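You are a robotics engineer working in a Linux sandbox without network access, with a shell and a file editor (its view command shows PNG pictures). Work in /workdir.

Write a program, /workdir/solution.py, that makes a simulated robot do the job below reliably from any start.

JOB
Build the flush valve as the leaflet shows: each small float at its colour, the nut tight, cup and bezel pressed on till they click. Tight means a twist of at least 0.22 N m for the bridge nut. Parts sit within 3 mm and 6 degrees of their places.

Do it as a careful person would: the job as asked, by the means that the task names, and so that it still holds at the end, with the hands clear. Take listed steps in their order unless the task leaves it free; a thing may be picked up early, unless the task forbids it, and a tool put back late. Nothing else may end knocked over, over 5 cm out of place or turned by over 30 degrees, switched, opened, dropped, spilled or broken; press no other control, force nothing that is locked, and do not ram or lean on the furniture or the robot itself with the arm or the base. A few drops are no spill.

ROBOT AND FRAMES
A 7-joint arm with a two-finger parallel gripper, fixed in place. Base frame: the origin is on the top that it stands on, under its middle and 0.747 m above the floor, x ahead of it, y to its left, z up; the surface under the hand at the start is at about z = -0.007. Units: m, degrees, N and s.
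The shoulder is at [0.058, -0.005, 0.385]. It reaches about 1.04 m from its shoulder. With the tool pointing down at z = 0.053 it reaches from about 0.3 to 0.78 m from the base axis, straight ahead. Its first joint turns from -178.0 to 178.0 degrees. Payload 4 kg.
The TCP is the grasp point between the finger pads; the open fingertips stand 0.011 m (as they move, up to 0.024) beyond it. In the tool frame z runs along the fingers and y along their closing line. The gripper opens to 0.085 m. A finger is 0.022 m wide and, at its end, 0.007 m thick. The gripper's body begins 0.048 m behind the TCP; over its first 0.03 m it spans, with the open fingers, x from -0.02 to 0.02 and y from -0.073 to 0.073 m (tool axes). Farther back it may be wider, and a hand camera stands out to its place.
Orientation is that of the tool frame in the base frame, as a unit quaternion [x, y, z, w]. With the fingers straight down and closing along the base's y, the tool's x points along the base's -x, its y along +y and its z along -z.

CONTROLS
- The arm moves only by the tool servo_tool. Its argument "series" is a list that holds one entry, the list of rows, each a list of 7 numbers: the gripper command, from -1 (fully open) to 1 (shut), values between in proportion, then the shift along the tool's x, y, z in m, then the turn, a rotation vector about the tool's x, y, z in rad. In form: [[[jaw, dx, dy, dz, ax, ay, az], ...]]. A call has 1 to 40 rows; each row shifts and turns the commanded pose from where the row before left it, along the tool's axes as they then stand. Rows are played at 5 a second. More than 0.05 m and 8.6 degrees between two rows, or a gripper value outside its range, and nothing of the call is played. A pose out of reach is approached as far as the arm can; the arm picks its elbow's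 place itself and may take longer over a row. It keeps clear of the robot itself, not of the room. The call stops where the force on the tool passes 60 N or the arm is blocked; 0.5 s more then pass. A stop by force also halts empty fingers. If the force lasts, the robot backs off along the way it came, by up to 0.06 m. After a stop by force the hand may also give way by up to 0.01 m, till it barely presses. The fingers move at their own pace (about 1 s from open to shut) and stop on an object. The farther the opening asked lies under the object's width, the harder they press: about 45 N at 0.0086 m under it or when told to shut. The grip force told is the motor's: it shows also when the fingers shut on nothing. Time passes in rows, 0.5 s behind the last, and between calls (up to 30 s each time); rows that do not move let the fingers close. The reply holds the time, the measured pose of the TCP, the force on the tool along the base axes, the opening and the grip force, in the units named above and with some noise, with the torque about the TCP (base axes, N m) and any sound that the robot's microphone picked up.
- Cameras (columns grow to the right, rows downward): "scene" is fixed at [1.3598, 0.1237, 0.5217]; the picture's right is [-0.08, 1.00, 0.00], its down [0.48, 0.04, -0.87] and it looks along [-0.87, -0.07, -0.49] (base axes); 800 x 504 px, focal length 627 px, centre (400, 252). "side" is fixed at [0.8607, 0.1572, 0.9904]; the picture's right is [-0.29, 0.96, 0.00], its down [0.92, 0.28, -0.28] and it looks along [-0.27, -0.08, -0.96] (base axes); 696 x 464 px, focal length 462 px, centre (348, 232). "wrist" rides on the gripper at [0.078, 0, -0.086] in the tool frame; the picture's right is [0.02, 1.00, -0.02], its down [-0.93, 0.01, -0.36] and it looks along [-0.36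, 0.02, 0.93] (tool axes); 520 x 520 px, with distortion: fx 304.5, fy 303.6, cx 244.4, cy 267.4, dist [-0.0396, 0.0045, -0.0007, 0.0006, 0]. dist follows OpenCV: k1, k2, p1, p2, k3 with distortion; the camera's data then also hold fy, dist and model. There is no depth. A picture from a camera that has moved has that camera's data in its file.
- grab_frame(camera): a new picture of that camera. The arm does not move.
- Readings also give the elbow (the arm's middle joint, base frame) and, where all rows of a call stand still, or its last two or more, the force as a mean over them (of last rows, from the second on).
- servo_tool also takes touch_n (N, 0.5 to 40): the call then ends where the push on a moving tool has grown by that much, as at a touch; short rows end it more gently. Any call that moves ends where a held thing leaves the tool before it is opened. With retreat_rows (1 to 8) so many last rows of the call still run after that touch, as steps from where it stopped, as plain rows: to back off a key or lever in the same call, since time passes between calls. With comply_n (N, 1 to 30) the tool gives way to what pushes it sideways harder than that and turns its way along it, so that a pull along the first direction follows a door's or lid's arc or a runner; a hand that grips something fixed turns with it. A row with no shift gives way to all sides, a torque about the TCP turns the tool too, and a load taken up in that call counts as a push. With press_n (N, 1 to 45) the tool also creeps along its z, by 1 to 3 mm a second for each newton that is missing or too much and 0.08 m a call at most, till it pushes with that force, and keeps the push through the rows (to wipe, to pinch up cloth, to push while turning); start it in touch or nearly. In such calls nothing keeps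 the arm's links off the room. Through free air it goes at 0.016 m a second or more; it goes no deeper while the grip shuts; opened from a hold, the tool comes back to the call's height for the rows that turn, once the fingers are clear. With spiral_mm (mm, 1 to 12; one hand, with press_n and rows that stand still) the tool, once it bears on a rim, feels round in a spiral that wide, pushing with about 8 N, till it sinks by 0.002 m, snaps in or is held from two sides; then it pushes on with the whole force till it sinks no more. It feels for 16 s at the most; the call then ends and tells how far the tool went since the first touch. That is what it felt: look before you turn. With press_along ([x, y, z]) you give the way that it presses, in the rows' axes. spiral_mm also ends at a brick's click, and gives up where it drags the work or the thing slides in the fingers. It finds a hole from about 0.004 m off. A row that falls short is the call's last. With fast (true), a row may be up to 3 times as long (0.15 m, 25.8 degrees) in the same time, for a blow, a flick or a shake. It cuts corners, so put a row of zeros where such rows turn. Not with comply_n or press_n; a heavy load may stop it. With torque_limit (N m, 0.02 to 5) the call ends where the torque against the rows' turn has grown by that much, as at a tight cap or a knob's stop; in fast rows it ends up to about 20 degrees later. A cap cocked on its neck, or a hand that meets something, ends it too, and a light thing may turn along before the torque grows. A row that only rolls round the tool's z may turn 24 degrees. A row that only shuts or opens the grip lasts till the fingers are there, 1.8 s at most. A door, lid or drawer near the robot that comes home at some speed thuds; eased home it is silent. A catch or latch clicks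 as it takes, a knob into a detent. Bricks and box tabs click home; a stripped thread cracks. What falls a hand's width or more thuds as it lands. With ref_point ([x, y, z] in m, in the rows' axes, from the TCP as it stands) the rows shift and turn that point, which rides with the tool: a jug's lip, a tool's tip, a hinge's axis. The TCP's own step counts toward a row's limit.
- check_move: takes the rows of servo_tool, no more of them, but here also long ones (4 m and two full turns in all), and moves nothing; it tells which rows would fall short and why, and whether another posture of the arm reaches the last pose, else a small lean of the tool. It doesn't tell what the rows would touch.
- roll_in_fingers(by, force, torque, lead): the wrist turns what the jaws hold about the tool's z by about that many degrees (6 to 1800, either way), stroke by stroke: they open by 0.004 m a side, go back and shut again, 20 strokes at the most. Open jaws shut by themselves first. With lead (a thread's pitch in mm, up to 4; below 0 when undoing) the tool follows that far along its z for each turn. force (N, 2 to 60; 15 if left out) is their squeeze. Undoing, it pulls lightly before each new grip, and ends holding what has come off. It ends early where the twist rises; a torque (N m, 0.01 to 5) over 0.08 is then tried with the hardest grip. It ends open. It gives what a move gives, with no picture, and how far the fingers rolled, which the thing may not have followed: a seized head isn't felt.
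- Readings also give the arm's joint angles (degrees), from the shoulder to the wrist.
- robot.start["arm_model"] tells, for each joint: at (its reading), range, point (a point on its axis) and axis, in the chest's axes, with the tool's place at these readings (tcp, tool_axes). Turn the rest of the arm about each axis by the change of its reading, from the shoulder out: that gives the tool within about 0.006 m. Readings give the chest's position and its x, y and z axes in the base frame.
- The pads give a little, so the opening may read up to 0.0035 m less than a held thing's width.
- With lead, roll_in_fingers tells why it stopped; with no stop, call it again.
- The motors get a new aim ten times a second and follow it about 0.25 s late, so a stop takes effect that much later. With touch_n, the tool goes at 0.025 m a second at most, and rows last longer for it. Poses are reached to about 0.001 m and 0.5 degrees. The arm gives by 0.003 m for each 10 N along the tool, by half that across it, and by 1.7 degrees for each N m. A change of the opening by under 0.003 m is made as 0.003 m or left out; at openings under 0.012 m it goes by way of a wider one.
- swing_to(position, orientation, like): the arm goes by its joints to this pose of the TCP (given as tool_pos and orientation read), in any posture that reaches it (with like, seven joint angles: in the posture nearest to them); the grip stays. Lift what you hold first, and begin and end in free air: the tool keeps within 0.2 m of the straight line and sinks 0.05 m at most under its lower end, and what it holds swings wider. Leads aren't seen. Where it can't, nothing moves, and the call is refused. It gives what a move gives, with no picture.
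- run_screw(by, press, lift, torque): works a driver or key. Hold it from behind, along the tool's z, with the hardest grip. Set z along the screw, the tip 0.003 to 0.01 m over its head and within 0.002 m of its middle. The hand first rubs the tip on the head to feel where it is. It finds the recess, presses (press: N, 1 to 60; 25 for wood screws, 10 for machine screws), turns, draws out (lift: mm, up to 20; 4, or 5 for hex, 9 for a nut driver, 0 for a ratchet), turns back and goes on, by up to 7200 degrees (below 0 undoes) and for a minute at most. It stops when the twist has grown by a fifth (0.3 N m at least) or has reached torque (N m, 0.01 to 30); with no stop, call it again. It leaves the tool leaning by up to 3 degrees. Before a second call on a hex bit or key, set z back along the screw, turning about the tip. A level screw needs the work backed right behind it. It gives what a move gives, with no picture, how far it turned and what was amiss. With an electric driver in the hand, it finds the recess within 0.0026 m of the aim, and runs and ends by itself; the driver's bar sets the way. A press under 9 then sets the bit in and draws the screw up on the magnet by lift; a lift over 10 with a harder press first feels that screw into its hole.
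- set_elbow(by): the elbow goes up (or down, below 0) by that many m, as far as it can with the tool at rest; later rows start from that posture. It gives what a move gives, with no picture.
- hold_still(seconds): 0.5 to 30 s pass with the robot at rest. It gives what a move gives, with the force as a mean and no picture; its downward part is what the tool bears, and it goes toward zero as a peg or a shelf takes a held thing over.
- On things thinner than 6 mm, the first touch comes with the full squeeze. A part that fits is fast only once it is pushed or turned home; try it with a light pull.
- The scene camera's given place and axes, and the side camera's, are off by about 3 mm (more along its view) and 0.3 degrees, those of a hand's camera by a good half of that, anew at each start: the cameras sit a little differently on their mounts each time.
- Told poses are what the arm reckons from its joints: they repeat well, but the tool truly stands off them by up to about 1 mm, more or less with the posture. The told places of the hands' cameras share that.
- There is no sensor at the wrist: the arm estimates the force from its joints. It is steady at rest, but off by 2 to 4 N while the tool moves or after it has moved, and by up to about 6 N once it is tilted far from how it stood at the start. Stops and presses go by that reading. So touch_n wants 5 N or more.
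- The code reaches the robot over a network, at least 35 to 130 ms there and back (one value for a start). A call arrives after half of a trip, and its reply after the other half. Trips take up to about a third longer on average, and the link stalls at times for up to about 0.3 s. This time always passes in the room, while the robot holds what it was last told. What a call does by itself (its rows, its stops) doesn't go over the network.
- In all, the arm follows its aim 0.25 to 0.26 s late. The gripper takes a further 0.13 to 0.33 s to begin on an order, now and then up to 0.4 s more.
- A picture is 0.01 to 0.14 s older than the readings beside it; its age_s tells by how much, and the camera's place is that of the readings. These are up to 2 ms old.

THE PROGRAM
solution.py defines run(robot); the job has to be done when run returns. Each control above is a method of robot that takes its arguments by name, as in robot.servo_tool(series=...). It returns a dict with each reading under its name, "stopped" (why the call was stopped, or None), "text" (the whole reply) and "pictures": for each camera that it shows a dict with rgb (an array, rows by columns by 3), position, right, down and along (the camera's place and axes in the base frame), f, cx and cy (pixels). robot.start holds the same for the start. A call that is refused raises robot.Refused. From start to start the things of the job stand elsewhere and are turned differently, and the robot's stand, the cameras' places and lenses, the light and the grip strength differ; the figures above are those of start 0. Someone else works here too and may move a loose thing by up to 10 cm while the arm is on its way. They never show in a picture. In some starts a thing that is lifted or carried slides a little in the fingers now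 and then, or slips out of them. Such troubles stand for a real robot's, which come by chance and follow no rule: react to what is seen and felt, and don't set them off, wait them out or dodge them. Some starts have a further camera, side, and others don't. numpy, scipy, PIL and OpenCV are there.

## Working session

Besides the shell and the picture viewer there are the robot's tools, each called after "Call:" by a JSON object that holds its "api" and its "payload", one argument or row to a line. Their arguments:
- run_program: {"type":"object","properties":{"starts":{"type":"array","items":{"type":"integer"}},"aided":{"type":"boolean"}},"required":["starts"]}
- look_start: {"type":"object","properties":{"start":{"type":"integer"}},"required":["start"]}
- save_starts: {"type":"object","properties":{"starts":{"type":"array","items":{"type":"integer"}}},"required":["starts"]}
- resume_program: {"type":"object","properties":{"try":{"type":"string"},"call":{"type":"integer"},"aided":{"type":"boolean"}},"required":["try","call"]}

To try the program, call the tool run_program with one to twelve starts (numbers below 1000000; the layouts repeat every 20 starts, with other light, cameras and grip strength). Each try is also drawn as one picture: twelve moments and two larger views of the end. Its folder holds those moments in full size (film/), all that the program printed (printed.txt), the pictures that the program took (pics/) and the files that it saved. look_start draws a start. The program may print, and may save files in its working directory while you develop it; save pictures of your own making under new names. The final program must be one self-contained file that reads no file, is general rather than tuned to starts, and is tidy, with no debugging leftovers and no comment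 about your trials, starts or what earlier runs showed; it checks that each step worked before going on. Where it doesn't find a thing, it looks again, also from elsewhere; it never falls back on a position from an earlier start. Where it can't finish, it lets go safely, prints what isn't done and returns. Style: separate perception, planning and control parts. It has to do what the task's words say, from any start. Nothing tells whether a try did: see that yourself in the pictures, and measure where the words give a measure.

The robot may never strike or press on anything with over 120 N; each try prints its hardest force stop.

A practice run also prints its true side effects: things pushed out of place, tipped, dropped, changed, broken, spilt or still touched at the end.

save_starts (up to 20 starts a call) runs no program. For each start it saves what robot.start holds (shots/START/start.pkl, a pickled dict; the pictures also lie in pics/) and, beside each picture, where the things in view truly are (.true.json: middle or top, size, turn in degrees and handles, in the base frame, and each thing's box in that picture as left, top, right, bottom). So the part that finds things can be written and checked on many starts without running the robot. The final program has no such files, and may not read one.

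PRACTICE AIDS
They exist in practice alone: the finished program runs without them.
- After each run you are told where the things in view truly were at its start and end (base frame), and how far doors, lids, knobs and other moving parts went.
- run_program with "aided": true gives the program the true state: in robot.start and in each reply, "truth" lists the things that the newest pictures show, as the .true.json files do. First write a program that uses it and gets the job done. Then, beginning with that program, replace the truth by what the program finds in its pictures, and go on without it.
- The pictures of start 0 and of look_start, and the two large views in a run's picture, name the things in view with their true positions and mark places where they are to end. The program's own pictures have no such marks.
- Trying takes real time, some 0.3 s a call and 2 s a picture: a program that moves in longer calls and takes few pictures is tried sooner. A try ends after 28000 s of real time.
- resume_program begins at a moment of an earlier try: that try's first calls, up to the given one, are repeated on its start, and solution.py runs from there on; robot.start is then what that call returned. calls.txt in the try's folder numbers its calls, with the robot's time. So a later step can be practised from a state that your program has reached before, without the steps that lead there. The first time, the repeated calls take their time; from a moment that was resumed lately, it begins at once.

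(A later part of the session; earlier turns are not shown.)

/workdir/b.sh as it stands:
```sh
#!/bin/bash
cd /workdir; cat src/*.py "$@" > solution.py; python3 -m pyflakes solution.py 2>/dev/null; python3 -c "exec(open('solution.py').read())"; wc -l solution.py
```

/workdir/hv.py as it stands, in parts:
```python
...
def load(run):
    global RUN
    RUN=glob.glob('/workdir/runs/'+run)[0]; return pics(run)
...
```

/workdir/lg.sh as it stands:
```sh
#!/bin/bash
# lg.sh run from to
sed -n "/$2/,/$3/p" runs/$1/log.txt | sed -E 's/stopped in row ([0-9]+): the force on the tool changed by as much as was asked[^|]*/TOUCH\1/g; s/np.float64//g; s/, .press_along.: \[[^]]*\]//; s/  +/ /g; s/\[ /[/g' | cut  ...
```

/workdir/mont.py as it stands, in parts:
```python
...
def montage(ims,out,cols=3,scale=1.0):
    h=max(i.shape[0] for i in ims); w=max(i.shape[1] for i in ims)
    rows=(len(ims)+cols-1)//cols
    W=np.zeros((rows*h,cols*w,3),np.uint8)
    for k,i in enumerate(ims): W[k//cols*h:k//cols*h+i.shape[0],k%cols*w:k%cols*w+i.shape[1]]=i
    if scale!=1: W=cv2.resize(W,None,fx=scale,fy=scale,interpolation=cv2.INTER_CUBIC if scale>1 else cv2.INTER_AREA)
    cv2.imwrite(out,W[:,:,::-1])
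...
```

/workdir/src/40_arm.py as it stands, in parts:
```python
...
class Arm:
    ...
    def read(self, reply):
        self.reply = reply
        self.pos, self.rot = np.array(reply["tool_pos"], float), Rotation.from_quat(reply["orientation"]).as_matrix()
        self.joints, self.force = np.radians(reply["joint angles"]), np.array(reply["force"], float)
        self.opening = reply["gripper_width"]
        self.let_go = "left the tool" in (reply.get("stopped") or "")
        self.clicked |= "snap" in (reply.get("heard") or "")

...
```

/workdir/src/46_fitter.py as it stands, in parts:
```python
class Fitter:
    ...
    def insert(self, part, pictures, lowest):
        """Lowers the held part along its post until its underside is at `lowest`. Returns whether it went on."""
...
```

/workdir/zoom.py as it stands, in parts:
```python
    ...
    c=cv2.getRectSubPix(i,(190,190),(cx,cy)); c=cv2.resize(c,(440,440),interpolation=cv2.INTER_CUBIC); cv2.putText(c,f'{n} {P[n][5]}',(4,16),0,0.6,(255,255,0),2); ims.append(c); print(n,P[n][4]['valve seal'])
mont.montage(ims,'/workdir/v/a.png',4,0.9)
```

Call:
{"api": "run_program", "payload": {
  "starts": [410,411,412,413,414,415,416,417,418,419]
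}}

```text
start 410: the program ran to its end; ended at 991 s after 477 calls; force stops 0; side effects: none; picture: runs/059_start410/film.png
truly, at the start (base frame, m): flush valve body middle [0.454, 0.333, 0.086], turned -139.0 degrees; valve seal middle [0.47, 0.028, 0.01], turned 88.0 degrees; valve piston middle [0.464, 0.113, 0.017], turned -130.0 degrees; main float middle [0.378, 0.047, 0.024], turned 134.0 degrees; long float stop middle [0.483, 0.578, 0.027], turned -19.0 degrees; half flush float middle [0.291, 0.131, 0.018], turned -22.0 degrees; short float stop middle [0.388, 0.16, 0.014], turned -45.0 degrees; full flush float middle [0.317, 0.048, 0.018], turned 40.0 degrees; valve bridge middle [0.291, 0.619, 0.008], turned 97.0 degrees; ring button middle [0.429, 0.531, 0.017], turned -33.0 degrees; centre button middle [0.353, 0.09, 0.021], turned -179.0 degrees; bridge nut middle [0.374, 0.523, 0.011], turned 84.0 degrees; button cup middle [0.355, 0.627, 0.019], turned -137.0 degrees; button bezel middle [0.466, 0.685, 0.011], turned -65.0 degrees; flush valve leaflet middle [0.13, 0.434, 0.132], turned 96.0 degrees; button tray middle [0.393, 0.604, 0.005], turned 95.0 degrees
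truly, at the end (base frame, m): flush valve body middle [0.454, 0.333, 0.086], turned -139.0 degrees; valve seal middle [0.454, 0.332, 0.039], turned 10.0 degrees; valve piston middle [0.453, 0.332, 0.059], turned -43.0 degrees; main float middle [0.454, 0.333, 0.093], turned 160.0 degrees; long float stop middle [0.493, 0.367, 0.056], turned -12.0 degrees; half flush float middle [0.492, 0.367, 0.094], turned -11.0 degrees; short float stop middle [0.415, 0.299, 0.042], turned 41.0 degrees; full flush float middle [0.415, 0.299, 0.067], turned -174.0 degrees; valve bridge middle [0.454, 0.333, 0.13], turned -138.0 degrees; ring button middle [0.453, 0.333, 0.19], turned -37.0 degrees; centre button middle [0.453, 0.332, 0.194], turned -133.0 degrees; bridge nut middle [0.454, 0.333, 0.142], turned -66.0 degrees; button cup middle [0.454, 0.333, 0.176], turned 159.0 degrees; button bezel middle [0.454, 0.333, 0.187], turned -144.0 degrees
The flush valve is built.

start 411: the program ran to its end; ended at 921 s after 469 calls; force stops 0; side effects: none; picture: runs/059_start411/film.png
truly, at the start (base frame, m): flush valve body middle [0.628, 0.019, 0.076], turned 115.0 degrees; valve seal middle [0.85, -0.186, 0.005], turned 131.0 degrees; valve piston middle [0.794, -0.095, 0.012], turned 91.0 degrees; main float middle [0.402, 0.139, 0.018], turned -28.0 degrees; long float stop middle [0.703, -0.198, 0.021], turned 162.0 degrees; half flush float middle [0.724, -0.283, 0.013], turned 39.0 degrees; short float stop middle [0.705, -0.153, 0.009], turned 62.0 degrees; full flush float middle [0.642, -0.217, 0.013], turned 155.0 degrees; valve bridge middle [0.342, 0.091, 0.003], turned -42.0 degrees; ring button middle [0.499, 0.14, 0.012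], turned -2.0 degrees; centre button middle [0.533, 0.202, 0.016], turned 59.0 degrees; bridge nut middle [0.442, 0.063, 0.006], turned 128.0 degrees; button cup middle [0.776, -0.23, 0.014], turned 111.0 degrees; button bezel middle [0.48, 0.209, 0.006], turned 121.0 degrees; button tray middle [0.43, 0.138, 0.001], turned 131.0 degrees
truly, at the end (base frame, m): flush valve body middle [0.628, 0.019, 0.076], turned 115.0 degrees; valve seal middle [0.627, 0.019, 0.032], turned 95.0 degrees; valve piston middle [0.628, 0.019, 0.051], turned 39.0 degrees; main float middle [0.627, 0.02, 0.083], turned 177.0 degrees; long float stop middle [0.648, -0.025, 0.048], turned -98.0 degrees; half flush float middle [0.648, -0.025, 0.084], turned 127.0 degrees; short float stop middle [0.608, 0.062, 0.036], turned 56.0 degrees; full flush float middle [0.607, 0.063, 0.059], turned 134.0 degrees; valve bridge middle [0.628, 0.018, 0.117], turned 115.0 degrees; ring button middle [0.627, 0.018, 0.174], turned 54.0 degrees; centre button middle [0.627, 0.019, 0.178], turned 85.0 degrees; bridge nut middle [0.628, 0.019, 0.128], turned -16.0 degrees; button cup middle [0.628, 0.019, 0.16], turned 122.0 degrees; button bezel middle [0.628, 0.019, 0.171], turned 70.0 degrees; button tray middle [0.43, 0.138, 0.001], turned 131.0 degrees; flush valve leaflet middle [0.386, -0.244, 0.128], turned 135.0 degrees
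The flush valve is built.

start 412: the program ran to its end; ended at 932 s after 477 calls; force stops 0; side effects: none; picture: runs/059_start412/film.png
truly, at the start (base frame, m): flush valve body middle [0.562, -0.006, 0.076], turned 42.0 degrees; valve seal middle [0.85, -0.116, 0.007], turned 140.0 degrees; valve piston middle [0.779, -0.045, 0.013], turned 148.0 degrees; main float middle [0.361, 0.224, 0.02], turned 93.0 degrees; long float stop middle [0.453, 0.232, 0.023], turned -56.0 degrees; half flush float middle [0.727, -0.244, 0.014], turned 50.0 degrees; short float stop middle [0.723, -0.116, 0.011], turned 27.0 degrees; full flush float middle [0.681, -0.163, 0.014], turned 131.0 degrees; valve bridge middle [0.304, 0.18, 0.006], turned -51.0 degrees; ring button middle [0.426, 0.19, 0.013], turned -54.0 degrees; centre button middle [0.721, -0.146, 0.017], turned -33.0 degrees; bridge nut middle [0.393, 0.131, 0.008], turned -109.0 degrees; button cup middle [0.789, -0.165, 0.015], turned -125.0 degrees; button bezel middle [0.405, 0.29, 0.008], turned 144.0 degrees; flush valve leaflet middle [0.351, -0.167, 0.13], turned 139.0 degrees
truly, at the end (base frame, m): flush valve body middle [0.562, -0.006, 0.076], turned 42.0 degrees; valve seal middle [0.562, -0.006, 0.034], turned 81.0 degrees; valve piston middle [0.562, -0.006, 0.052], turned -171.0 degrees; main float middle [0.561, -0.007, 0.083], turned 29.0 degrees; long float stop middle [0.527, -0.037, 0.049], turned -90.0 degrees; half flush float middle [0.526, -0.037, 0.084], turned 61.0 degrees; short float stop middle [0.597, 0.025, 0.037], turned -8.0 degrees; full flush float middle [0.597, 0.026, 0.059], turned -175.0 degrees; valve bridge middle [0.562, -0.006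, 0.116], turned 42.0 degrees; ring button middle [0.561, -0.005, 0.171], turned 17.0 degrees; centre button middle [0.561, -0.006, 0.175], turned -44.0 degrees; bridge nut middle [0.562, -0.006, 0.127], turned 95.0 degrees; button cup middle [0.562, -0.006, 0.158], turned -68.0 degrees; button bezel middle [0.562, -0.006, 0.168], turned 66.0 degrees; flush valve leaflet middle [0.351, -0.167, 0.13], turned 139.0 degrees
The flush valve is built.

start 413: the program ran to its end; ended at 957 s after 476 calls; force stops 0; side effects: none; picture: runs/059_start413/film.png
truly, at the start (base frame, m): flush valve body middle [0.539, -0.044, 0.08], turned 84.0 degrees; valve seal middle [0.763, -0.247, 0.005], turned 131.0 degrees; valve piston middle [0.672, -0.161, 0.011], turned 135.0 degrees; main float middle [0.71, -0.298, 0.019], turned 78.0 degrees; long float stop middle [0.617, -0.261, 0.022], turned 17.0 degrees; half flush float middle [0.602, -0.38, 0.012], turned 125.0 degrees; short float stop middle [0.61, -0.219, 0.008], turned 76.0 degrees; full flush float middle [0.54, -0.275, 0.012], turned 136.0 degrees; valve bridge middle [0.306, 0.065, 0.003], turned -60.0 degrees; ring button middle [0.442, 0.077, 0.011], turned 51.0 degrees; centre button middle [0.474, 0.176, 0.015], turned 133.0 degrees; bridge nut middle [0.39, 0.093, 0.005], turned 153.0 degrees; button cup middle [0.333, 0.139, 0.013], turned -28.0 degrees; button bezel middle [0.397, 0.211, 0.006], turned -21.0 degrees; button tray middle [0.375, 0.136, 0.0], turned 125.0 degrees
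truly, at the end (base frame, m): flush valve body middle [0.539, -0.044, 0.08], turned 83.0 degrees; valve seal middle [0.539, -0.044, 0.033], turned 141.0 degrees; valve piston middle [0.539, -0.044, 0.053], turned -112.0 degrees; main float middle [0.54, -0.044, 0.087], turned -168.0 degrees; long float stop middle [0.533, -0.095, 0.05], turned 100.0 degrees; half flush float middle [0.533, -0.095, 0.088], turned 163.0 degrees; short float stop middle [0.545, 0.008, 0.037], turned 53.0 degrees; full flush float middle [0.545, 0.008, 0.062], turned 114.0 degrees; valve bridge middle [0.538, -0.044, 0.124], turned 83.0 degrees; ring button middle [0.539, -0.045, 0.184], turned 56.0 degrees; centre button middle [0.538, -0.045, 0.188], turned 94.0 degrees; bridge nut middle [0.539, -0.044, 0.135], turned -30.0 degrees; button cup middle [0.539, -0.044, 0.17], turned -20.0 degrees; button bezel middle [0.539, -0.044, 0.181], turned -71.0 degrees; flush valve leaflet middle [0.274, -0.254, 0.126], turned 119.0 degrees
The flush valve is built.

start 414: the program ran to its end; ended at 980 s after 472 calls; force stops 0; side effects: none; picture: runs/059_start414/film.png
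truly, at the start (base frame, m): flush valve body middle [0.539, -0.023, 0.079], turned 149.0 degrees; valve seal middle [0.785, -0.249, 0.008], turned 135.0 degrees; valve piston middle [0.325, 0.162, 0.014], turned 133.0 degrees; main float middle [0.709, -0.306, 0.021], turned -10.0 degrees; long float stop middle [0.435, 0.151, 0.024], turned -86.0 degrees; half flush float middle [0.675, -0.374, 0.015], turned 46.0 degrees; short float stop middle [0.627, -0.218, 0.011], turned -140.0 degrees; full flush float middle [0.574, -0.29, 0.015], turned 32.0 degrees; valve bridge middle [0.274, 0.111, 0.006], turned -50.0 degrees; ring button middle [0.435, 0.101, 0.014], turned 86.0 degrees; centre button middle [0.673, -0.263, 0.018], turned 96.0 degrees; bridge nut middle [0.379, 0.075, 0.009], turned -3.0 degrees; button cup middle [0.711, -0.191, 0.016], turned 116.0 degrees; button bezel middle [0.375, 0.235, 0.009], turned -120.0 degrees; button tray middle [0.357, 0.14, 0.004], turned 122.0 degrees
truly, at the end (base frame, m): flush valve body middle [0.632, -0.025, 0.079], turned 146.0 degrees; valve seal middle [0.632, -0.025, 0.035], turned 79.0 degrees; valve piston middle [0.632, -0.024, 0.054], turned 143.0 degrees; main float middle [0.631, -0.025, 0.086], turned 16.0 degrees; long float stop middle [0.672, -0.052, 0.051], turned 154.0 degrees; half flush float middle [0.672, -0.052, 0.087], turned 72.0 degrees; short float stop middle [0.592, 0.002, 0.038], turned -129.0 degrees; full flush float middle [0.592, 0.002, 0.062], turned 73.0 degrees; valve bridge middle [0.632, -0.025, 0.12], turned 146.0 degrees; ring button middle [0.632, -0.025, 0.176], turned 131.0 degrees; centre button middle [0.633, -0.025, 0.18], turned 150.0 degrees; bridge nut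 middle [0.632, -0.025, 0.131], turned 153.0 degrees; button cup middle [0.632, -0.025, 0.163], turned 131.0 degrees; button bezel middle [0.632, -0.025, 0.173], turned 117.0 degrees; flush valve leaflet middle [0.305, -0.259, 0.131], turned 126.0 degrees
valve seal: the valve is no longer where it was; trying again
The flush valve is built.

start 415: the program ran to its end; ended at 901 s after 471 calls; force stops 0; side effects: none; picture: runs/059_start415/film.png
truly, at the start (base frame, m): flush valve body middle [0.475, 0.409, 0.083], turned 3.0 degrees; valve seal middle [0.537, 0.07, 0.006], turned 86.0 degrees; valve piston middle [0.473, 0.704, 0.013], turned 173.0 degrees; main float middle [0.466, 0.091, 0.02], turned 35.0 degrees; long float stop middle [0.509, 0.568, 0.023], turned 15.0 degrees; half flush float middle [0.385, 0.083, 0.014], turned 93.0 degrees; short float stop middle [0.459, 0.187, 0.009], turned 169.0 degrees; full flush float middle [0.39, 0.188, 0.014], turned -44.0 degrees; valve bridge middle [0.392, 0.706, 0.004], turned 60.0 degrees; ring button middle [0.472, 0.599, 0.013], turned -79.0 degrees; centre button middle [0.434, 0.169, 0.017], turned -27.0 degrees; bridge nut middle [0.406, 0.603, 0.006], turned 38.0 degrees; button cup middle [0.555, 0.181, 0.015], turned 104.0 degrees; button bezel middle [0.563, 0.672, 0.007], turned 144.0 degrees; flush valve leaflet middle [0.168, 0.395, 0.128], turned 77.0 degrees
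truly, at the end (base frame, m): flush valve body middle [0.475, 0.409, 0.083], turned 3.0 degrees; valve seal middle [0.476, 0.409, 0.035], turned 149.0 degrees; valve piston middle [0.475, 0.408, 0.056], turned 175.0 degrees; main float middle [0.475, 0.408, 0.09], turned 82.0 degrees; long float stop middle [0.424, 0.406, 0.052], turned 48.0 degrees; half flush float middle [0.423, 0.407, 0.091], turned 155.0 degrees; short float stop middle [0.527, 0.411, 0.039], turned 132.0 degrees; full flush float middle [0.528, 0.411, 0.064], turned -26.0 degrees; valve bridge middle [0.476, 0.409, 0.127], turned 2.0 degrees; ring button middle [0.475, 0.408, 0.188], turned -109.0 degrees; centre button middle [0.474, 0.408, 0.192], turned 15.0 degrees; bridge nut middle [0.475, 0.409, 0.139], turned 139.0 degrees; button cup middle [0.475, 0.409, 0.173], turned 122.0 degrees; button bezel middle [0.475, 0.409, 0.185], turned 160.0 degrees; flush valve leaflet middle [0.168, 0.395, 0.128], turned 77.0 degrees
The flush valve is built.

start 416: the program ran to its end; ended at 990 s after 486 calls; force stops 0; side effects: none; picture: runs/059_start416/film.png
truly, at the start (base frame, m): flush valve body middle [0.519, 0.375, 0.081], turned -129.0 degrees; valve seal middle [0.506, 0.059, 0.004], turned 84.0 degrees; valve piston middle [0.494, 0.141, 0.011], turned 118.0 degrees; main float middle [0.415, 0.667, 0.018], turned -93.0 degrees; long float stop middle [0.417, 0.169, 0.021], turned 135.0 degrees; half flush float middle [0.32, 0.073, 0.012], turned -87.0 degrees; short float stop middle [0.468, 0.185, 0.008], turned -120.0 degrees; full flush float middle [0.33, 0.188, 0.012], turned 108.0 degrees; valve bridge middle [0.363, 0.596, 0.002],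 turned -83.0 degrees; ring button middle [0.49, 0.553, 0.011], turned 131.0 degrees; centre button middle [0.561, 0.616, 0.015], turned -128.0 degrees; bridge nut middle [0.444, 0.586, 0.005], turned -84.0 degrees; button cup middle [0.418, 0.077, 0.013], turned -121.0 degrees; button bezel middle [0.494, 0.684, 0.005], turned -4.0 degrees; float tray middle [0.429, 0.115, -0.001], turned 84.0 degrees; yellow t-shirt middle [0.287, -0.107, 0.025], its own corners (two of the hem, then the upper outer ends) [[0.283, -0.028, -0.005], [0.291, -0.1, -0.005], [0.187, -0.154, -0.005], [0.364, -0.053, -0.005]], the middle of its top edge [0.263, -0.19, -0.002], 20% lying open
truly, at the end (base frame, m): flush valve body middle [0.518, 0.374, 0.081], turned -128.0 degrees; valve seal middle [0.518, 0.374, 0.034], turned -154.0 degrees; valve piston middle [0.518, 0.374, 0.054], turned -160.0 degrees; main float middle [0.518, 0.375, 0.089], turned -104.0 degrees; long float stop middle [0.55, 0.415, 0.051], turned 112.0 degrees; half flush float middle [0.55, 0.415, 0.09], turned -165.0 degrees; short float stop middle [0.486, 0.333, 0.037], turned 36.0 degrees; full flush float middle [0.486, 0.334, 0.063], turned 7.0 degrees; valve bridge middle [0.518, 0.374, 0.126], turned -128.0 degrees; ring button middle [0.518, 0.374, 0.187], turned 88.0 degrees; centre button middle [0.518, 0.374, 0.192], turned -116.0 degrees; bridge nut middle [0.518, 0.374, 0.138], turned -19.0 degrees; button cup middle [0.518, 0.374, 0.173], turned -29.0 degrees; button bezel middle [0.518, 0.374, 0.184], turned -57.0 degrees; float tray middle [0.429, 0.115, -0.001], turned 85.0 degrees
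valve bridge: it is no longer where it was; trying again
The flush valve is built.

start 417: the program ran to its end; ended at 918 s after 471 calls; force stops 0; side effects: none; picture: runs/059_start417/film.png
truly, at the start (base frame, m): flush valve body middle [0.559, 0.048, 0.081], turned 111.0 degrees; valve seal middle [0.872, -0.101, 0.009], turned 142.0 degrees; valve piston middle [0.829, -0.15, 0.016], turned -1.0 degrees; main float middle [0.789, -0.032, 0.022], turned 169.0 degrees; long float stop middle [0.759, -0.115, 0.025], turned -51.0 degrees; half flush float middle [0.707, -0.166, 0.017], turned 113.0 degrees; short float stop middle [0.736, -0.092, 0.013], turned -53.0 degrees; full flush float middle [0.782, -0.222, 0.017], turned -4.0 degrees; valve bridge middle [0.335, 0.107, 0.007], turned -35.0 degrees; ring button middle [0.46, 0.182, 0.016], turned 20.0 degrees; centre button middle [0.492, 0.227, 0.02], turned -110.0 degrees; bridge nut middle [0.399, 0.144, 0.01], turned -177.0 degrees; button cup middle [0.316, 0.206, 0.018], turned 134.0 degrees; button bezel middle [0.389, 0.256, 0.01], turned 94.0 degrees; flush valve leaflet middle [0.359, -0.15, 0.132], turned 136.0 degrees
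truly, at the end (base frame, m): flush valve body middle [0.559, 0.048, 0.081], turned 111.0 degrees; valve seal middle [0.559, 0.048, 0.036], turned 165.0 degrees; valve piston middle [0.56, 0.048, 0.055], turned -27.0 degrees; main float middle [0.559, 0.048, 0.087], turned 115.0 degrees; long float stop middle [0.576, 0.003, 0.052], turned 44.0 degrees; half flush float middle [0.577, 0.003, 0.088], turned -121.0 degrees; short float stop middle [0.542, 0.093, 0.04], turned -104.0 degrees; full flush float middle [0.542, 0.093, 0.063], turned -56.0 degrees; valve bridge middle [0.56, 0.049, 0.122], turned -69.0 degrees; ring button middle [0.559, 0.047, 0.179], turned -83.0 degrees; centre button middle [0.56, 0.047, 0.183], turned 132.0 degrees; bridge nut middle [0.559, 0.048, 0.133], turned 123.0 degrees; button cup middle [0.559, 0.048, 0.165], turned 140.0 degrees; button bezel middle [0.559, 0.048, 0.176], turned 85.0 degrees; flush valve leaflet middle [0.359, -0.15, 0.132], turned 136.0 degrees
The flush valve is built.

start 418: the program ran to its end; ended at 993 s after 488 calls; force stops 0; side effects: none; picture: runs/059_start418/film.png
truly, at the start (base frame, m): flush valve body middle [0.507, 0.056, 0.07], turned 101.0 degrees; valve seal middle [0.807, -0.09, 0.003], turned 137.0 degrees; valve piston middle [0.739, 0.001, 0.009], turned -28.0 degrees; main float middle [0.759, -0.158, 0.015], turned -13.0 degrees; long float stop middle [0.692, -0.099, 0.018], turned 75.0 degrees; half flush float middle [0.67, -0.246, 0.01], turned -121.0 degrees; short float stop middle [0.641, -0.07, 0.006], turned -101.0 degrees; full flush float middle [0.583, -0.141, 0.01], turned 42.0 degrees; valve bridge middle [0.289, 0.16, 0.001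], turned -41.0 degrees; ring button middle [0.407, 0.208, 0.009], turned 116.0 degrees; centre button middle [0.454, 0.285, 0.012], turned -71.0 degrees; bridge nut middle [0.359, 0.176, 0.003], turned -112.0 degrees; button cup middle [0.298, 0.258, 0.011], turned 146.0 degrees; button bezel middle [0.338, 0.349, 0.004], turned 110.0 degrees; button tray middle [0.342, 0.25, -0.001], turned 135.0 degrees; flush valve leaflet middle [0.33, -0.174, 0.125], turned 133.0 degrees
truly, at the end (base frame, m): flush valve body middle [0.507, 0.056, 0.07], turned 101.0 degrees; valve seal middle [0.507, 0.055, 0.028], turned 47.0 degrees; valve piston middle [0.508, 0.056, 0.046], turned -157.0 degrees; main float middle [0.507, 0.057, 0.077], turned -78.0 degrees; long float stop middle [0.516, 0.011, 0.043], turned 152.0 degrees; half flush float middle [0.516, 0.011, 0.078], turned -65.0 degrees; short float stop middle [0.499, 0.102, 0.031], turned -111.0 degrees; full flush float middle [0.498, 0.102, 0.054], turned -37.0 degrees; valve bridge middle [0.508, 0.056, 0.11], turned -79.0 degrees; ring button middle [0.507, 0.056, 0.164], turned -159.0 degrees; centre button middle [0.507, 0.055, 0.168], turned -83.0 degrees; bridge nut middle [0.507, 0.056, 0.12], turned 89.0 degrees; button cup middle [0.507, 0.056, 0.151], turned -24.0 degrees; button bezel middle [0.507, 0.056, 0.161], turned 45.0 degrees; flush valve leaflet middle [0.33, -0.174, 0.125], turned 133.0 degrees
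valve bridge: it slipped out of the fingers; trying again
The flush valve is built.

start 419: the program ran to its end; ended at 1126 s after 540 calls; force stops 0; side effects: none; picture: runs/059_start419/film.png
truly, at the start (base frame, m): flush valve body middle [0.389, 0.286, 0.071], turned 9.0 degrees; valve seal middle [0.503, 0.026, 0.002], turned 98.0 degrees; valve piston middle [0.464, 0.112, 0.009], turned 10.0 degrees; main float middle [0.441, 0.642, 0.015], turned -103.0 degrees; long float stop middle [0.364, 0.087, 0.018], turned -158.0 degrees; half flush float middle [0.319, 0.117, 0.009], turned -79.0 degrees; short float stop middle [0.428, 0.146, 0.006], turned -109.0 degrees; full flush float middle [0.317, 0.017, 0.009], turned -86.0 degrees; valve bridge middle [0.365, 0.63, 0.001], turned -106.0 degrees; ring button middle [0.485, 0.519, 0.009], turned -152.0 degrees; centre button middle [0.519, 0.546, 0.012], turned -47.0 degrees; bridge nut middle [0.403, 0.527, 0.003], turned -141.0 degrees; button cup middle [0.408, 0.004, 0.01], turned -118.0 degrees; button bezel middle [0.521, 0.626, 0.003], turned 85.0 degrees; flush valve leaflet middle [0.147, 0.385, 0.125], turned 92.0 degrees; button tray middle [0.45, 0.579, -0.002], turned 76.0 degrees
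truly, at the end (base frame, m): flush valve body middle [0.39, 0.286, 0.071], turned 9.0 degrees; valve seal middle [0.389, 0.285, 0.028], turned 156.0 degrees; valve piston middle [0.389, 0.286, 0.047], turned 46.0 degrees; main float middle [0.389, 0.286, 0.077], turned -153.0 degrees; long float stop middle [0.343, 0.278, 0.044], turned -149.0 degrees; half flush float middle [0.344, 0.278, 0.078], turned -107.0 degrees; short float stop middle [0.436, 0.294, 0.032], turned -37.0 degrees; full flush float middle [0.435, 0.294, 0.054], turned -92.0 degrees; valve bridge middle [0.389, 0.286, 0.111], turned -170.0 degrees; ring button middle [0.39, 0.285, 0.165], turned -97.0 degrees; centre button middle [0.39, 0.285, 0.169], turned 0.0 degrees; bridge nut middle [0.39, 0.286, 0.121], turned -47.0 degrees; button cup middle [0.39, 0.286, 0.152], turned -75.0 degrees; button bezel middle [0.39, 0.286, 0.162], turned 113.0 degrees
button cup: it did not click; trying again
The flush valve is built.
```

```bash
cd /workdir && cmp solution.py cand_059.py && ls runs/059_start419 runs/059_start419/film | head -40 && cat > /tmp/chk.py <<'EOF'
import numpy as np
# body, yaw, then seal piston main long half short full bridge ring centre nut cup bezel (true end places)
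D={410:([454,333,86],-139,[[454,332,39],[453,332,59],[454,333,93],[493,367,56],[492,367,94],[415,299,42],[415,299,67],[454,333,130],[453,333,190],[453,332,194],[454,333,142],[454,333,176],[454,333,187]]),
411:([628,19,76],115,[[627,19,32],[628,19,51],[627,20,83],[648,-25,48],[648,-25,84],[608,62,36],[607,63,59],[628,18,117],[627,18,174],[627,19,178],[628,19,128],[628,19,160],[628,19,171]]),
412:([562,-6,76],42,[[562,-6,34],[562,-6,52],[561,-7,83],[527,-37,49],[526,-37,84],[597,25,37],[597,26,59],[562,-6,116],[561,-5,171],[561,-6,175],[562,-6,127],[562,-6,158],[562,-6,168]]),
413:([539,-44,80],83,[[539,-44,33],[539,-44,53],[540,-44,87],[533,-95,50],[533,-95,88],[545,8,37],[545,8,62],[538,-44,124],[539,-45,184],[538,-45,188],[539,-44,135],[539,-44,170],[539,-44,181]]),
414:([632,-25,79],146,[[632,-25,35],[632,-24,54],[631,-25,86],[672,-52,51],[672,-52,87],[592,2,38],[592,2,62],[632,-25,120],[632,-25,176],[633,-25,180],[632,-25,131],[632,-25,163],[632,-25,173]]),
415:([475,409,83],3,[[476,409,35],[475,408,56],[475,408,90],[424,406,52],[423,407,91],[527,411,39],[528,411,64],[476,409,127],[475,408,188],[474,408,192],[475,409,139],[475,409,173],[475,409,185]]),
416:([518,374,81],-128,[[518,374,34],[518,374,54],[518,375,89],[550,415,51],[550,415,90],[486,333,37],[486,334,63],[518,374,126],[518,374,187],[518,374,192],[518,374,138],[518,374,173],[518,374,184]]),
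417:([559,48,81],111,[[559,48,36],[560,48,55],[559,48,87],[576,3,52],[577,3,88],[542,93,40],[542,93,63],[560,49,122],[559,47,179],[560,47,183],[559,48,133],[559,48,165],[559,48,176]]),
418:([507,56,70],101,[[507,55,28],[508,56,46],[507,57,77],[516,11,43],[516,11,78],[499,102,31],[498,102,54],[508,56,110],[507,56,164],[507,55,168],[507,56,120],[507,56,151],[507,56,161]]),
419:([390,286,71],9,[[389,285,28],[389,286,47],[389,286,77],[343,278,44],[344,278,78],[436,294,32],[435,294,54],[389,286,111],[390,285,165],[390,285,169],[390,286,121],[390,286,152],[390,286,162]])}
Z=np.array([38.2,57.8,90.7,54.8,91.7,41.6,65.7,126.5,184.5,188.5,137.6,171,182])-84; X=np.array([0,0,0,50,50,50,50,0,0,0,0,0,0])
for k,(b,yaw,P) in D.items():
    d=np.array(P)-b; s=d[:,2]@Z/(Z@Z); u=np.array([np.cos(np.radians(yaw)),np.sin(np.radians(yaw))])
    xy=d[:,:2]-np.outer(np.sign(d[:,:2]@u)*X*s,u)
    print(k,'scale %.3f'%s,'worst dz %.1f mm'%np.abs(d[:,2]-s*Z).max(),'worst xy %.1f mm'%np.linalg.norm(xy,axis=1).max())
EOF
python3 /tmp/chk.py
```

```text
runs/059_start419:
calls.txt
film
film.png
pics
printed.txt
solution.py

runs/059_start419/film:
00_0s.png
01_43s.png
02_97s.png
03_148s.png
04_186s.png
05_265s.png
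06_338s.png
07_463s.png
08_574s.png
09_837s.png
10_983s.png
11_1126s.png
410 scale 1.034 worst dz 0.6 mm worst xy 1.4 mm
411 scale 0.969 worst dz 1.1 mm worst xy 1.4 mm
412 scale 0.941 worst dz 1.1 mm worst xy 1.4 mm
413 scale 1.031 worst dz 0.9 mm worst xy 1.4 mm
414 scale 0.964 worst dz 0.6 mm worst xy 1.0 mm
415 scale 1.042 worst dz 0.6 mm worst xy 1.4 mm
416 scale 1.054 worst dz 1.3 mm worst xy 1.6 mm
417 scale 0.973 worst dz 0.6 mm worst xy 1.4 mm
418 scale 0.932 worst dz 1.1 mm worst xy 1.0 mm
419 scale 0.933 worst dz 0.6 mm worst xy 1.4 mm
```

View /workdir/runs/059_start419/film.png

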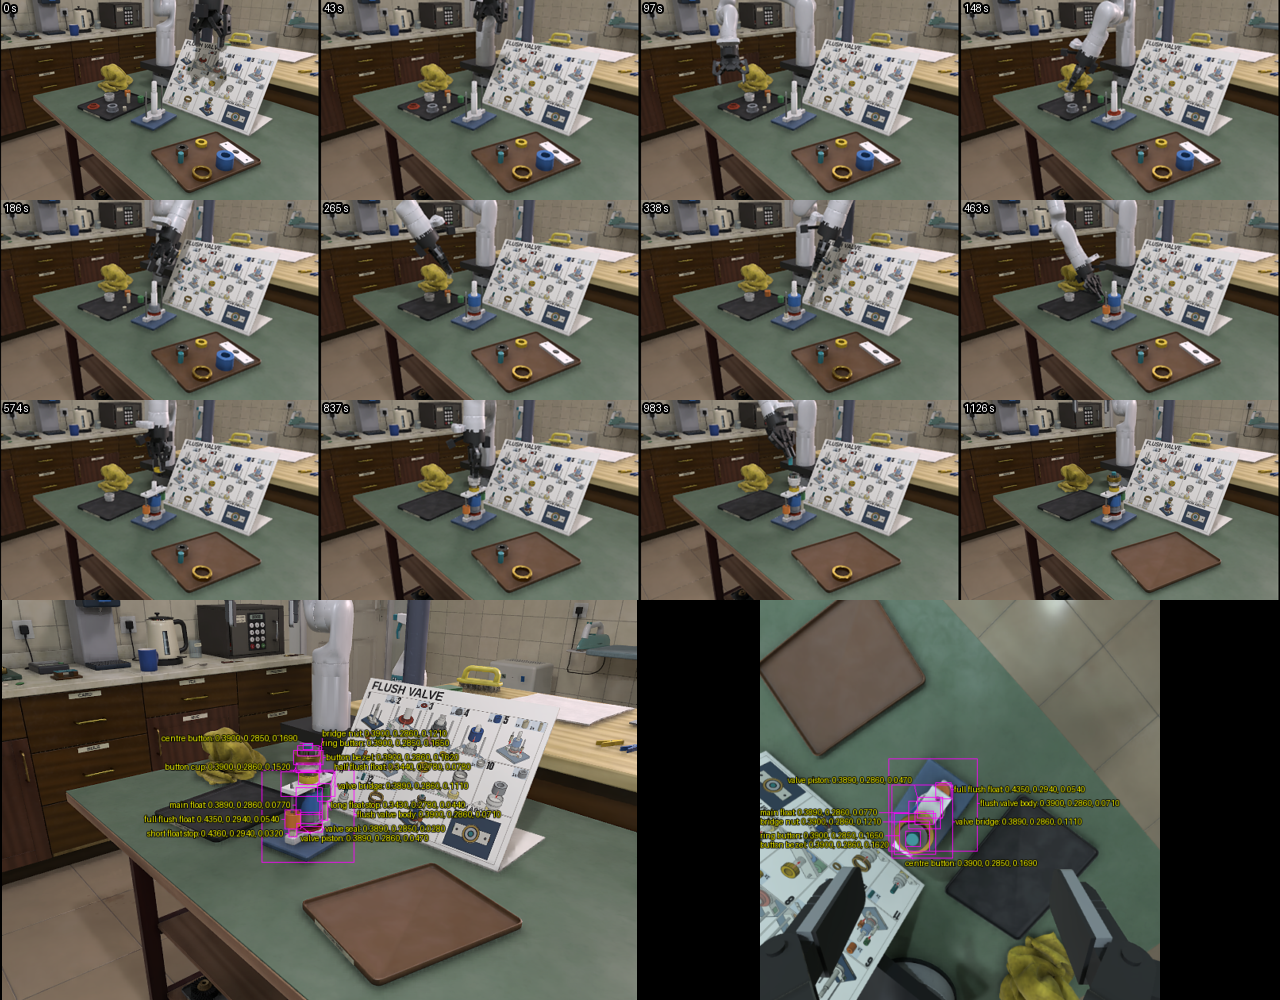

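```bash
cd /workdir && ls runs/059_start410/pics | grep -c png; ls runs/059_start410/pics | head -4; cat > /tmp/col.py <<'EOF'
import sys,glob,cv2,numpy as np
sys.path.insert(0,'/workdir'); import mont
ims=[]
for run in sorted(glob.glob('/workdir/runs/'+sys.argv[1]+'_*')):
    calls=[l.split() for l in open(run+'/calls.txt')]
    first=min(i for i,c in enumerate(calls) if 'roll_in_fingers' in c); n=sum('grab_frame' in c for c in calls[:first])
    fs=sorted(glob.glob(run+'/pics/*.png')+glob.glob(run+'/pics/*.jpg')); off=len(fs)-sum('grab_frame' in c for c in calls)
    print(run,len(fs),off,n)
EOF
python3 /tmp/col.py 059
```

```text
141
000_scene.json
000_scene.png
000_side.json
000_side.png
/workdir/runs/059_start410 141 3 93
/workdir/runs/059_start411 140 3 92
/workdir/runs/059_start412 144 3 92
/workdir/runs/059_start413 142 3 94
/workdir/runs/059_start414 142 3 94
/workdir/runs/059_start415 141 3 93
/workdir/runs/059_start416 143 3 95
/workdir/runs/059_start417 141 3 93
/workdir/runs/059_start418 148 3 100
/workdir/runs/059_start419 159 3 98
```

```bash
cd /workdir && cat > /tmp/col.py <<'EOF'
import sys,glob,cv2,json,numpy as np
sys.path.insert(0,'/workdir'); import mont
exec(open('/tmp/chk.py').read().split('Z=np')[0])
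ims=[]
for k,(b,yaw,P) in D.items():
    run=glob.glob('/workdir/runs/%s_start%d'%(sys.argv[1],k))[0]; P=np.array(P)/1000; b=np.array(b)/1000
    half,full=P[4].copy(),P[6].copy(); half[2]=full[2]=b[2]-0.06; mid=(half+full)/2; n=np.cross(half-full,(0,0,1)); n/=np.linalg.norm(n)
    best=None
    for f in sorted(glob.glob(run+'/pics/*wrist.png'))[(20 if k==414 else 3):30]:
        c=json.load(open(f[:-3]+'json')); e=np.array(c['position']); A=np.array([c['right'],c['down'],c['along']])
        pr=lambda p:(lambda q:np.array([c['cx'],c['cy']])+c['f']*q[:2]/q[2])(A@(p-e))
        if all(60<x<460 for x in pr(mid)) and pr(mid)[1]<260:
            s=abs((e-mid)@n)/np.linalg.norm(e-mid)**2
            if best is None or s>best[0]: best=s,f,pr(mid),pr(half),pr(full)
    _,f,m,h,u=best; im=cv2.resize(cv2.getRectSubPix(cv2.imread(f)[...,::-1].copy(),(190,190),tuple(map(float,m))),(380,380),interpolation=cv2.INTER_CUBIC)
    for p,t in ((h,'green float'),(u,'orange float')):
        q=((p-m)*2+190).astype(int); cv2.circle(im,tuple(map(int,q)),40,(255,255,0),1); cv2.putText(im,t,(int(np.clip(q[0]-50,0,270)),int(q[1]+56)),0,0.55,(255,255,0),2)
    cv2.putText(im,str(k),(4,18),0,0.6,(255,255,0),2); ims.append(im)
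mont.montage(ims,'/workdir/v/a.png',5,1)
EOF
python3 /tmp/col.py 059
```

```text
Traceback (most recent call last):
  File "/tmp/col.py", line 15, in <module>
    _,f,m,h,u=best; im=cv2.resize(cv2.getRectSubPix(cv2.imread(f)[...,::-1].copy(),(190,190),tuple(map(float,m))),(380,380),interpolation=cv2.INTER_CUBIC)
    ^^^^^^^^^
TypeError: cannot unpack non-iterable NoneType object
```

View /workdir/v/a.png

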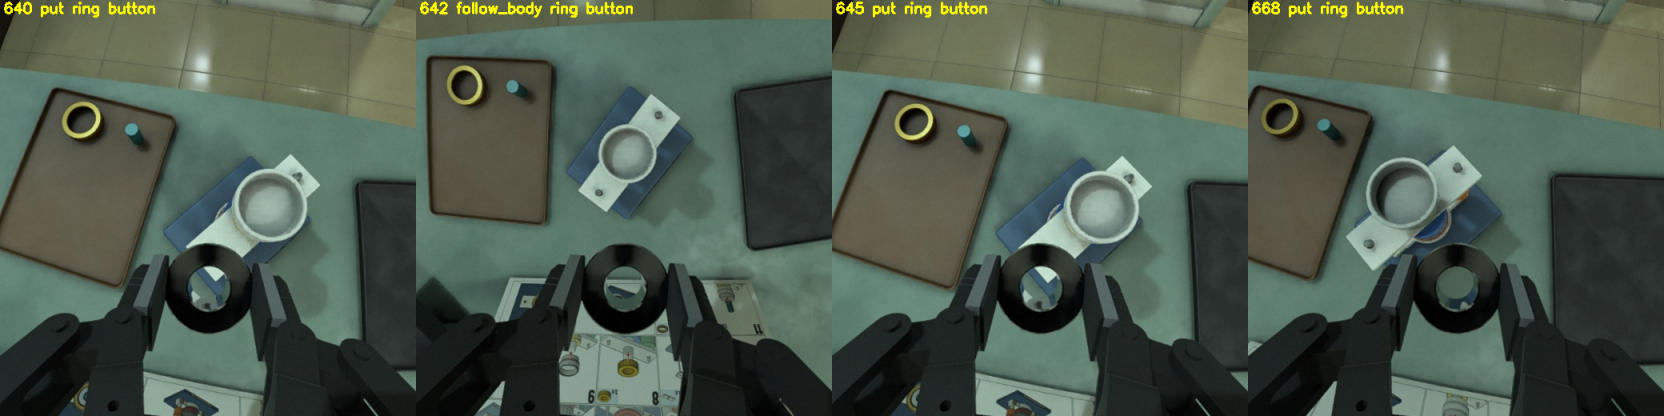

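```bash
cd /workdir && ls runs/059_start410/pics | sed -n '5,16p' | tr '\n' ' '; f=$(ls runs/059_start410/pics/*.json | sed -n 7p); cat $f | tr -d ' \n' | cut -c1-500
```

```text
000_wrist.json 000_wrist.png 004_wrist.json 004_wrist.png 006_wrist.json 006_wrist.png 009_wrist.json 009_wrist.png 012_wrist.json 012_wrist.png 013_scene.json 013_scene.png {"position":[0.1676,0.4519,0.5729],"right":[0.9947,0.073,0.0719],"down":[0.0731,-0.9973,0.0018],"along":[0.0719,0.0035,-0.9974],"f":307.4,"cx":264.7,"cy":257.5,"fy":308.4,"dist":[-0.0688,0.0064,-0.0008,-0.001,0],"model":"radial","age_s":0.021}
```

```bash
cd /workdir && rm -f v/a.png && sed -i 's/if all(60<x<460 for x in pr(mid)) and pr(mid)\[1\]<260:/if all(50<x<470 for x in pr(mid)) and pr(mid)[1]<340:/; s/(20 if k==414 else 3):30/(14 if k==414 else 3):(40 if k==414 else 9)/' /tmp/col.py && python3 /tmp/col.py 059 && ls -l v/a.png
```

```text
-rw-r--r-- 1 agent agent 1560560 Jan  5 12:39 v/a.png
```

View /workdir/v/a.png

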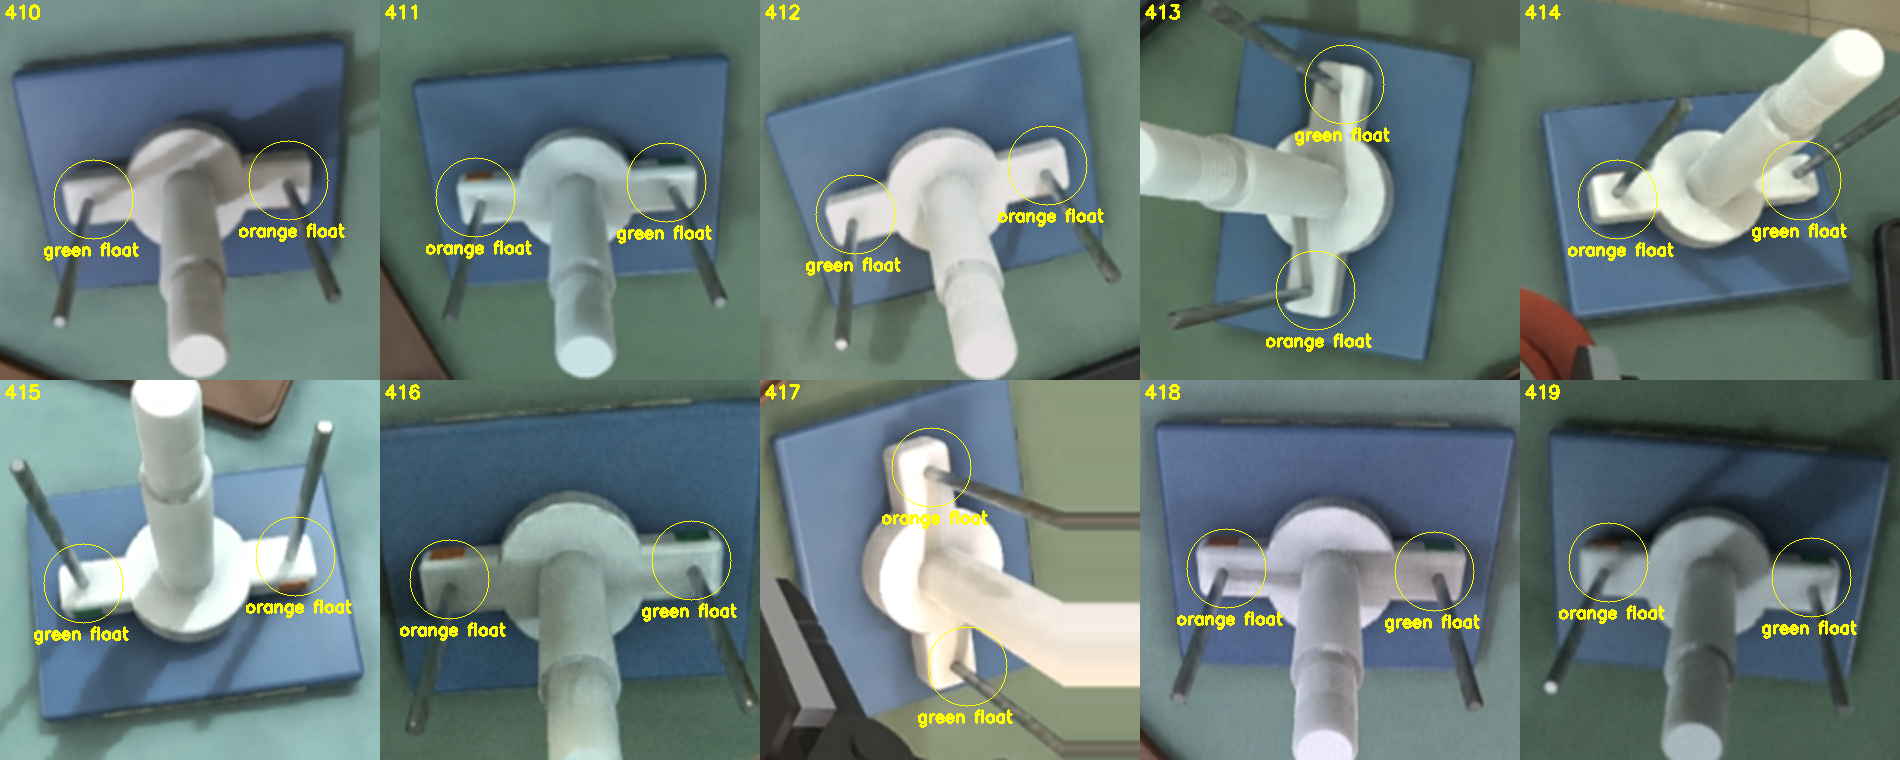

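```bash
cd /workdir && ./b.sh dbg.py; awk '$2>640 && $2<930' runs/059_start419/calls.txt | awk '{printf "%s:%s:%s ", $1, $2, substr($4,1,1)}'
```

```text
2375 solution.py
329:656.8:r 330:713.6:r 331:726.3:r 332:739.4:r 333:741.2:s 334:742.6:s 335:744.0:s 336:744.0:g 337:745.6:s 338:745.7:g 339:754.3:s 340:754.4:g 341:760.9:s 342:761.0:g 343:771.3:s 344:771.3:g 345:776.2:s 346:776.3:g 347:786.0:s 348:787.4:s 349:787.4:g 350:789.0:s 351:789.1:g 352:790.3:s 353:792.3:s 354:794.2:s 355:794.3:g 356:796.3:s 357:796.4:g 358:802.0:s 359:803.0:s 360:803.0:g 361:805.6:s 362:805.6:g 363:807.3:s 364:809.0:s 365:809.1:g 366:811.4:s 367:813.4:s 368:815.4:s 369:816.9:s 370:818.1:s 371:819.5:s 372:820.9:s 373:822.3:s 374:822.4:g 375:824.0:s 376:824.0:g 377:828.4:s 378:828.5:g 379:830.2:s 380:834.3:s 381:836.9:s 382:840.0:s 383:842.5:s 384:845.1:s 385:846.1:s 386:847.1:s 387:848.1:s 388:849.1:s 389:850.2:s 390:851.4:s 391:853.0:s 392:854.4:s 393:854.5:g 394:856.1:s 395:856.1:g 396:863.8:s 397:863.9:g 398:870.4:s 399:870.5:g 400:877.8:s 401:877.9:g 402:879.8:s 403:883.6:s 404:886.1:s 405:888.7:s 406:889.9:s 407:891.5:s 408:892.9:s 409:893.0:g 410:894.6:s 411:894.7:g 412:901.9:s 413:903.5:s 414:903.6:g 415:905.1:s 416:905.2:g 417:906.3:s 418:907.9:s 419:910.0:s 420:910.1:g 421:912.1:s 422:912.2:g 423:917.0:s 424:918.1:s 425:918.2:g 426:919.9:s 427:920.0:g 428:921.8:s 429:923.4:s 430:923.4:g 431:926.4:s 432:928.4:s 
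```

Call:
{"api": "run_program", "payload": {
  "starts": [419],
  "aided": true
}}

```text
start 419: the program ran to its end; ended at 1020 s after 496 calls; force stops 0; side effects: none; picture: runs/060_start419/film.png
truly, at the start (base frame, m): flush valve body middle [0.389, 0.286, 0.071], turned 9.0 degrees; valve seal middle [0.503, 0.026, 0.002], turned 98.0 degrees; valve piston middle [0.464, 0.112, 0.009], turned 10.0 degrees; main float middle [0.441, 0.642, 0.015], turned -103.0 degrees; long float stop middle [0.364, 0.087, 0.018], turned -158.0 degrees; half flush float middle [0.319, 0.117, 0.009], turned -79.0 degrees; short float stop middle [0.428, 0.146, 0.006], turned -109.0 degrees; full flush float middle [0.317, 0.017, 0.009], turned -86.0 degrees; valve bridge middle [0.365, 0.63, 0.001], turned -106.0 degrees; ring button middle [0.485, 0.519, 0.009], turned -152.0 degrees; centre button middle [0.519, 0.546, 0.012], turned -47.0 degrees; bridge nut middle [0.403, 0.527, 0.003], turned -141.0 degrees; button cup middle [0.408, 0.004, 0.01], turned -118.0 degrees; button bezel middle [0.521, 0.626, 0.003], turned 85.0 degrees; flush valve leaflet middle [0.147, 0.385, 0.125], turned 92.0 degrees; button tray middle [0.45, 0.579, -0.002], turned 76.0 degrees
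truly, at the end (base frame, m): flush valve body middle [0.389, 0.286, 0.071], turned 9.0 degrees; valve seal middle [0.39, 0.286, 0.028], turned 140.0 degrees; valve piston middle [0.389, 0.286, 0.047], turned 48.0 degrees; main float middle [0.389, 0.286, 0.077], turned -165.0 degrees; long float stop middle [0.343, 0.279, 0.044], turned -162.0 degrees; half flush float middle [0.343, 0.278, 0.078], turned -34.0 degrees; short float stop middle [0.436, 0.293, 0.032], turned -40.0 degrees; full flush float middle [0.435, 0.294, 0.054], turned -95.0 degrees; valve bridge middle [0.389, 0.286, 0.111], turned -171.0 degrees; ring button middle [0.389, 0.286, 0.165], turned -95.0 degrees; centre button middle [0.39, 0.285, 0.169], turned 11.0 degrees; bridge nut middle [0.389, 0.286, 0.121], turned -47.0 degrees; button cup middle [0.389, 0.286, 0.152], turned -94.0 degrees; button bezel middle [0.389, 0.286, 0.162], turned 109.0 degrees
The flush valve is built.
```

```bash
cd /workdir && cp cand_059.py solution.py; ./lg.sh 060_start419 'picture approach button cup' '===== ring' 170 | head -40
```

```text
 #360 picture approach button cup t=792
body 1 [-0.2 1.75 0.04] [-0.06 0.01 -0. -0. ] sup 0.63
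 #361 servo p [389.9 285.8 215.8] e [0.2 0.3 -0.7] F [0.6 0.5 -1.8] Mz 0.07 w 35.0/0 
 #362 servo touch_n=7 p [390.2 285.7 190.8] e [0. 0. 0.] F [-1.1 0.4 -0.6] Mz 0.02 w 35.3/0 stopped in row 16: TOUCH; the commanded pose now lies on the row's line, as fa
 #363 servo press_n=15 p [390.2 286.2 190.3] e [0. 0.5 -0.5] F [-3.7 -1.3 15.4] Mz -0.02 w 35.7/2 
 #364 servo press_n=25 p [390.2 286.4 189.7] e [0. 0.7 -1.1] F [-5.1 -3.1 24.4] Mz -0.01 w 36.1/4 
 #365 servo press_n=35 p [389.8 286.3 188.9] e [0. 0. 0.] F [-6.2 -6.3 35.2] Mz 0.06 w 35.0/12 snap
 #366 servo p [389.2 285.3 197.1] e [0. 0. 0.] F [-0.2 0.5 -2.1] Mz -0.01 w 35.3/0 stopped in row 2: the held thing left the tool; the commanded pose is now the measured 
 #367 servo p [390.2 286. 217. ] e [0.4 -0.3 0.5] F [-1.4 0.8 -0.9] Mz -0.03 w 35.3/0 
 #368 servo p [390.2 286.1 216.1] e [0.4 -0.2 -0.4] F [-0.3 0.5 -1.5] Mz 0.05 w 85.1/0 
 #369 servo p [326. 278.5 216.3] e [-0.2 -0.7 -0.2] F [0.4 0.5 -0.9] Mz 0.09 w 85.1/0 
 #370 picture withdraw button cup t=810
 #371 servo p [382.6 222.2 216.4] e [-0.1 -0.5 -0.1] F [-0.5 1.5 -1.1] Mz 0.02 w 85.1/0 
 #372 picture withdraw button cup t=812
body 1 [-0.81 0.32 0.06] [0.2 0. -0. 0. ] sup 0.74
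body 2 [-0.92 1.02 0.03] [0.22 0. 0. 0.01] sup 0.63
on post button cup [-0.16 -0.57 -0.95] lean 0.1 sup 0.80 TRUE d[0.2 -0.5 -1.1] tilt 0
===== ring button cpu 102
```

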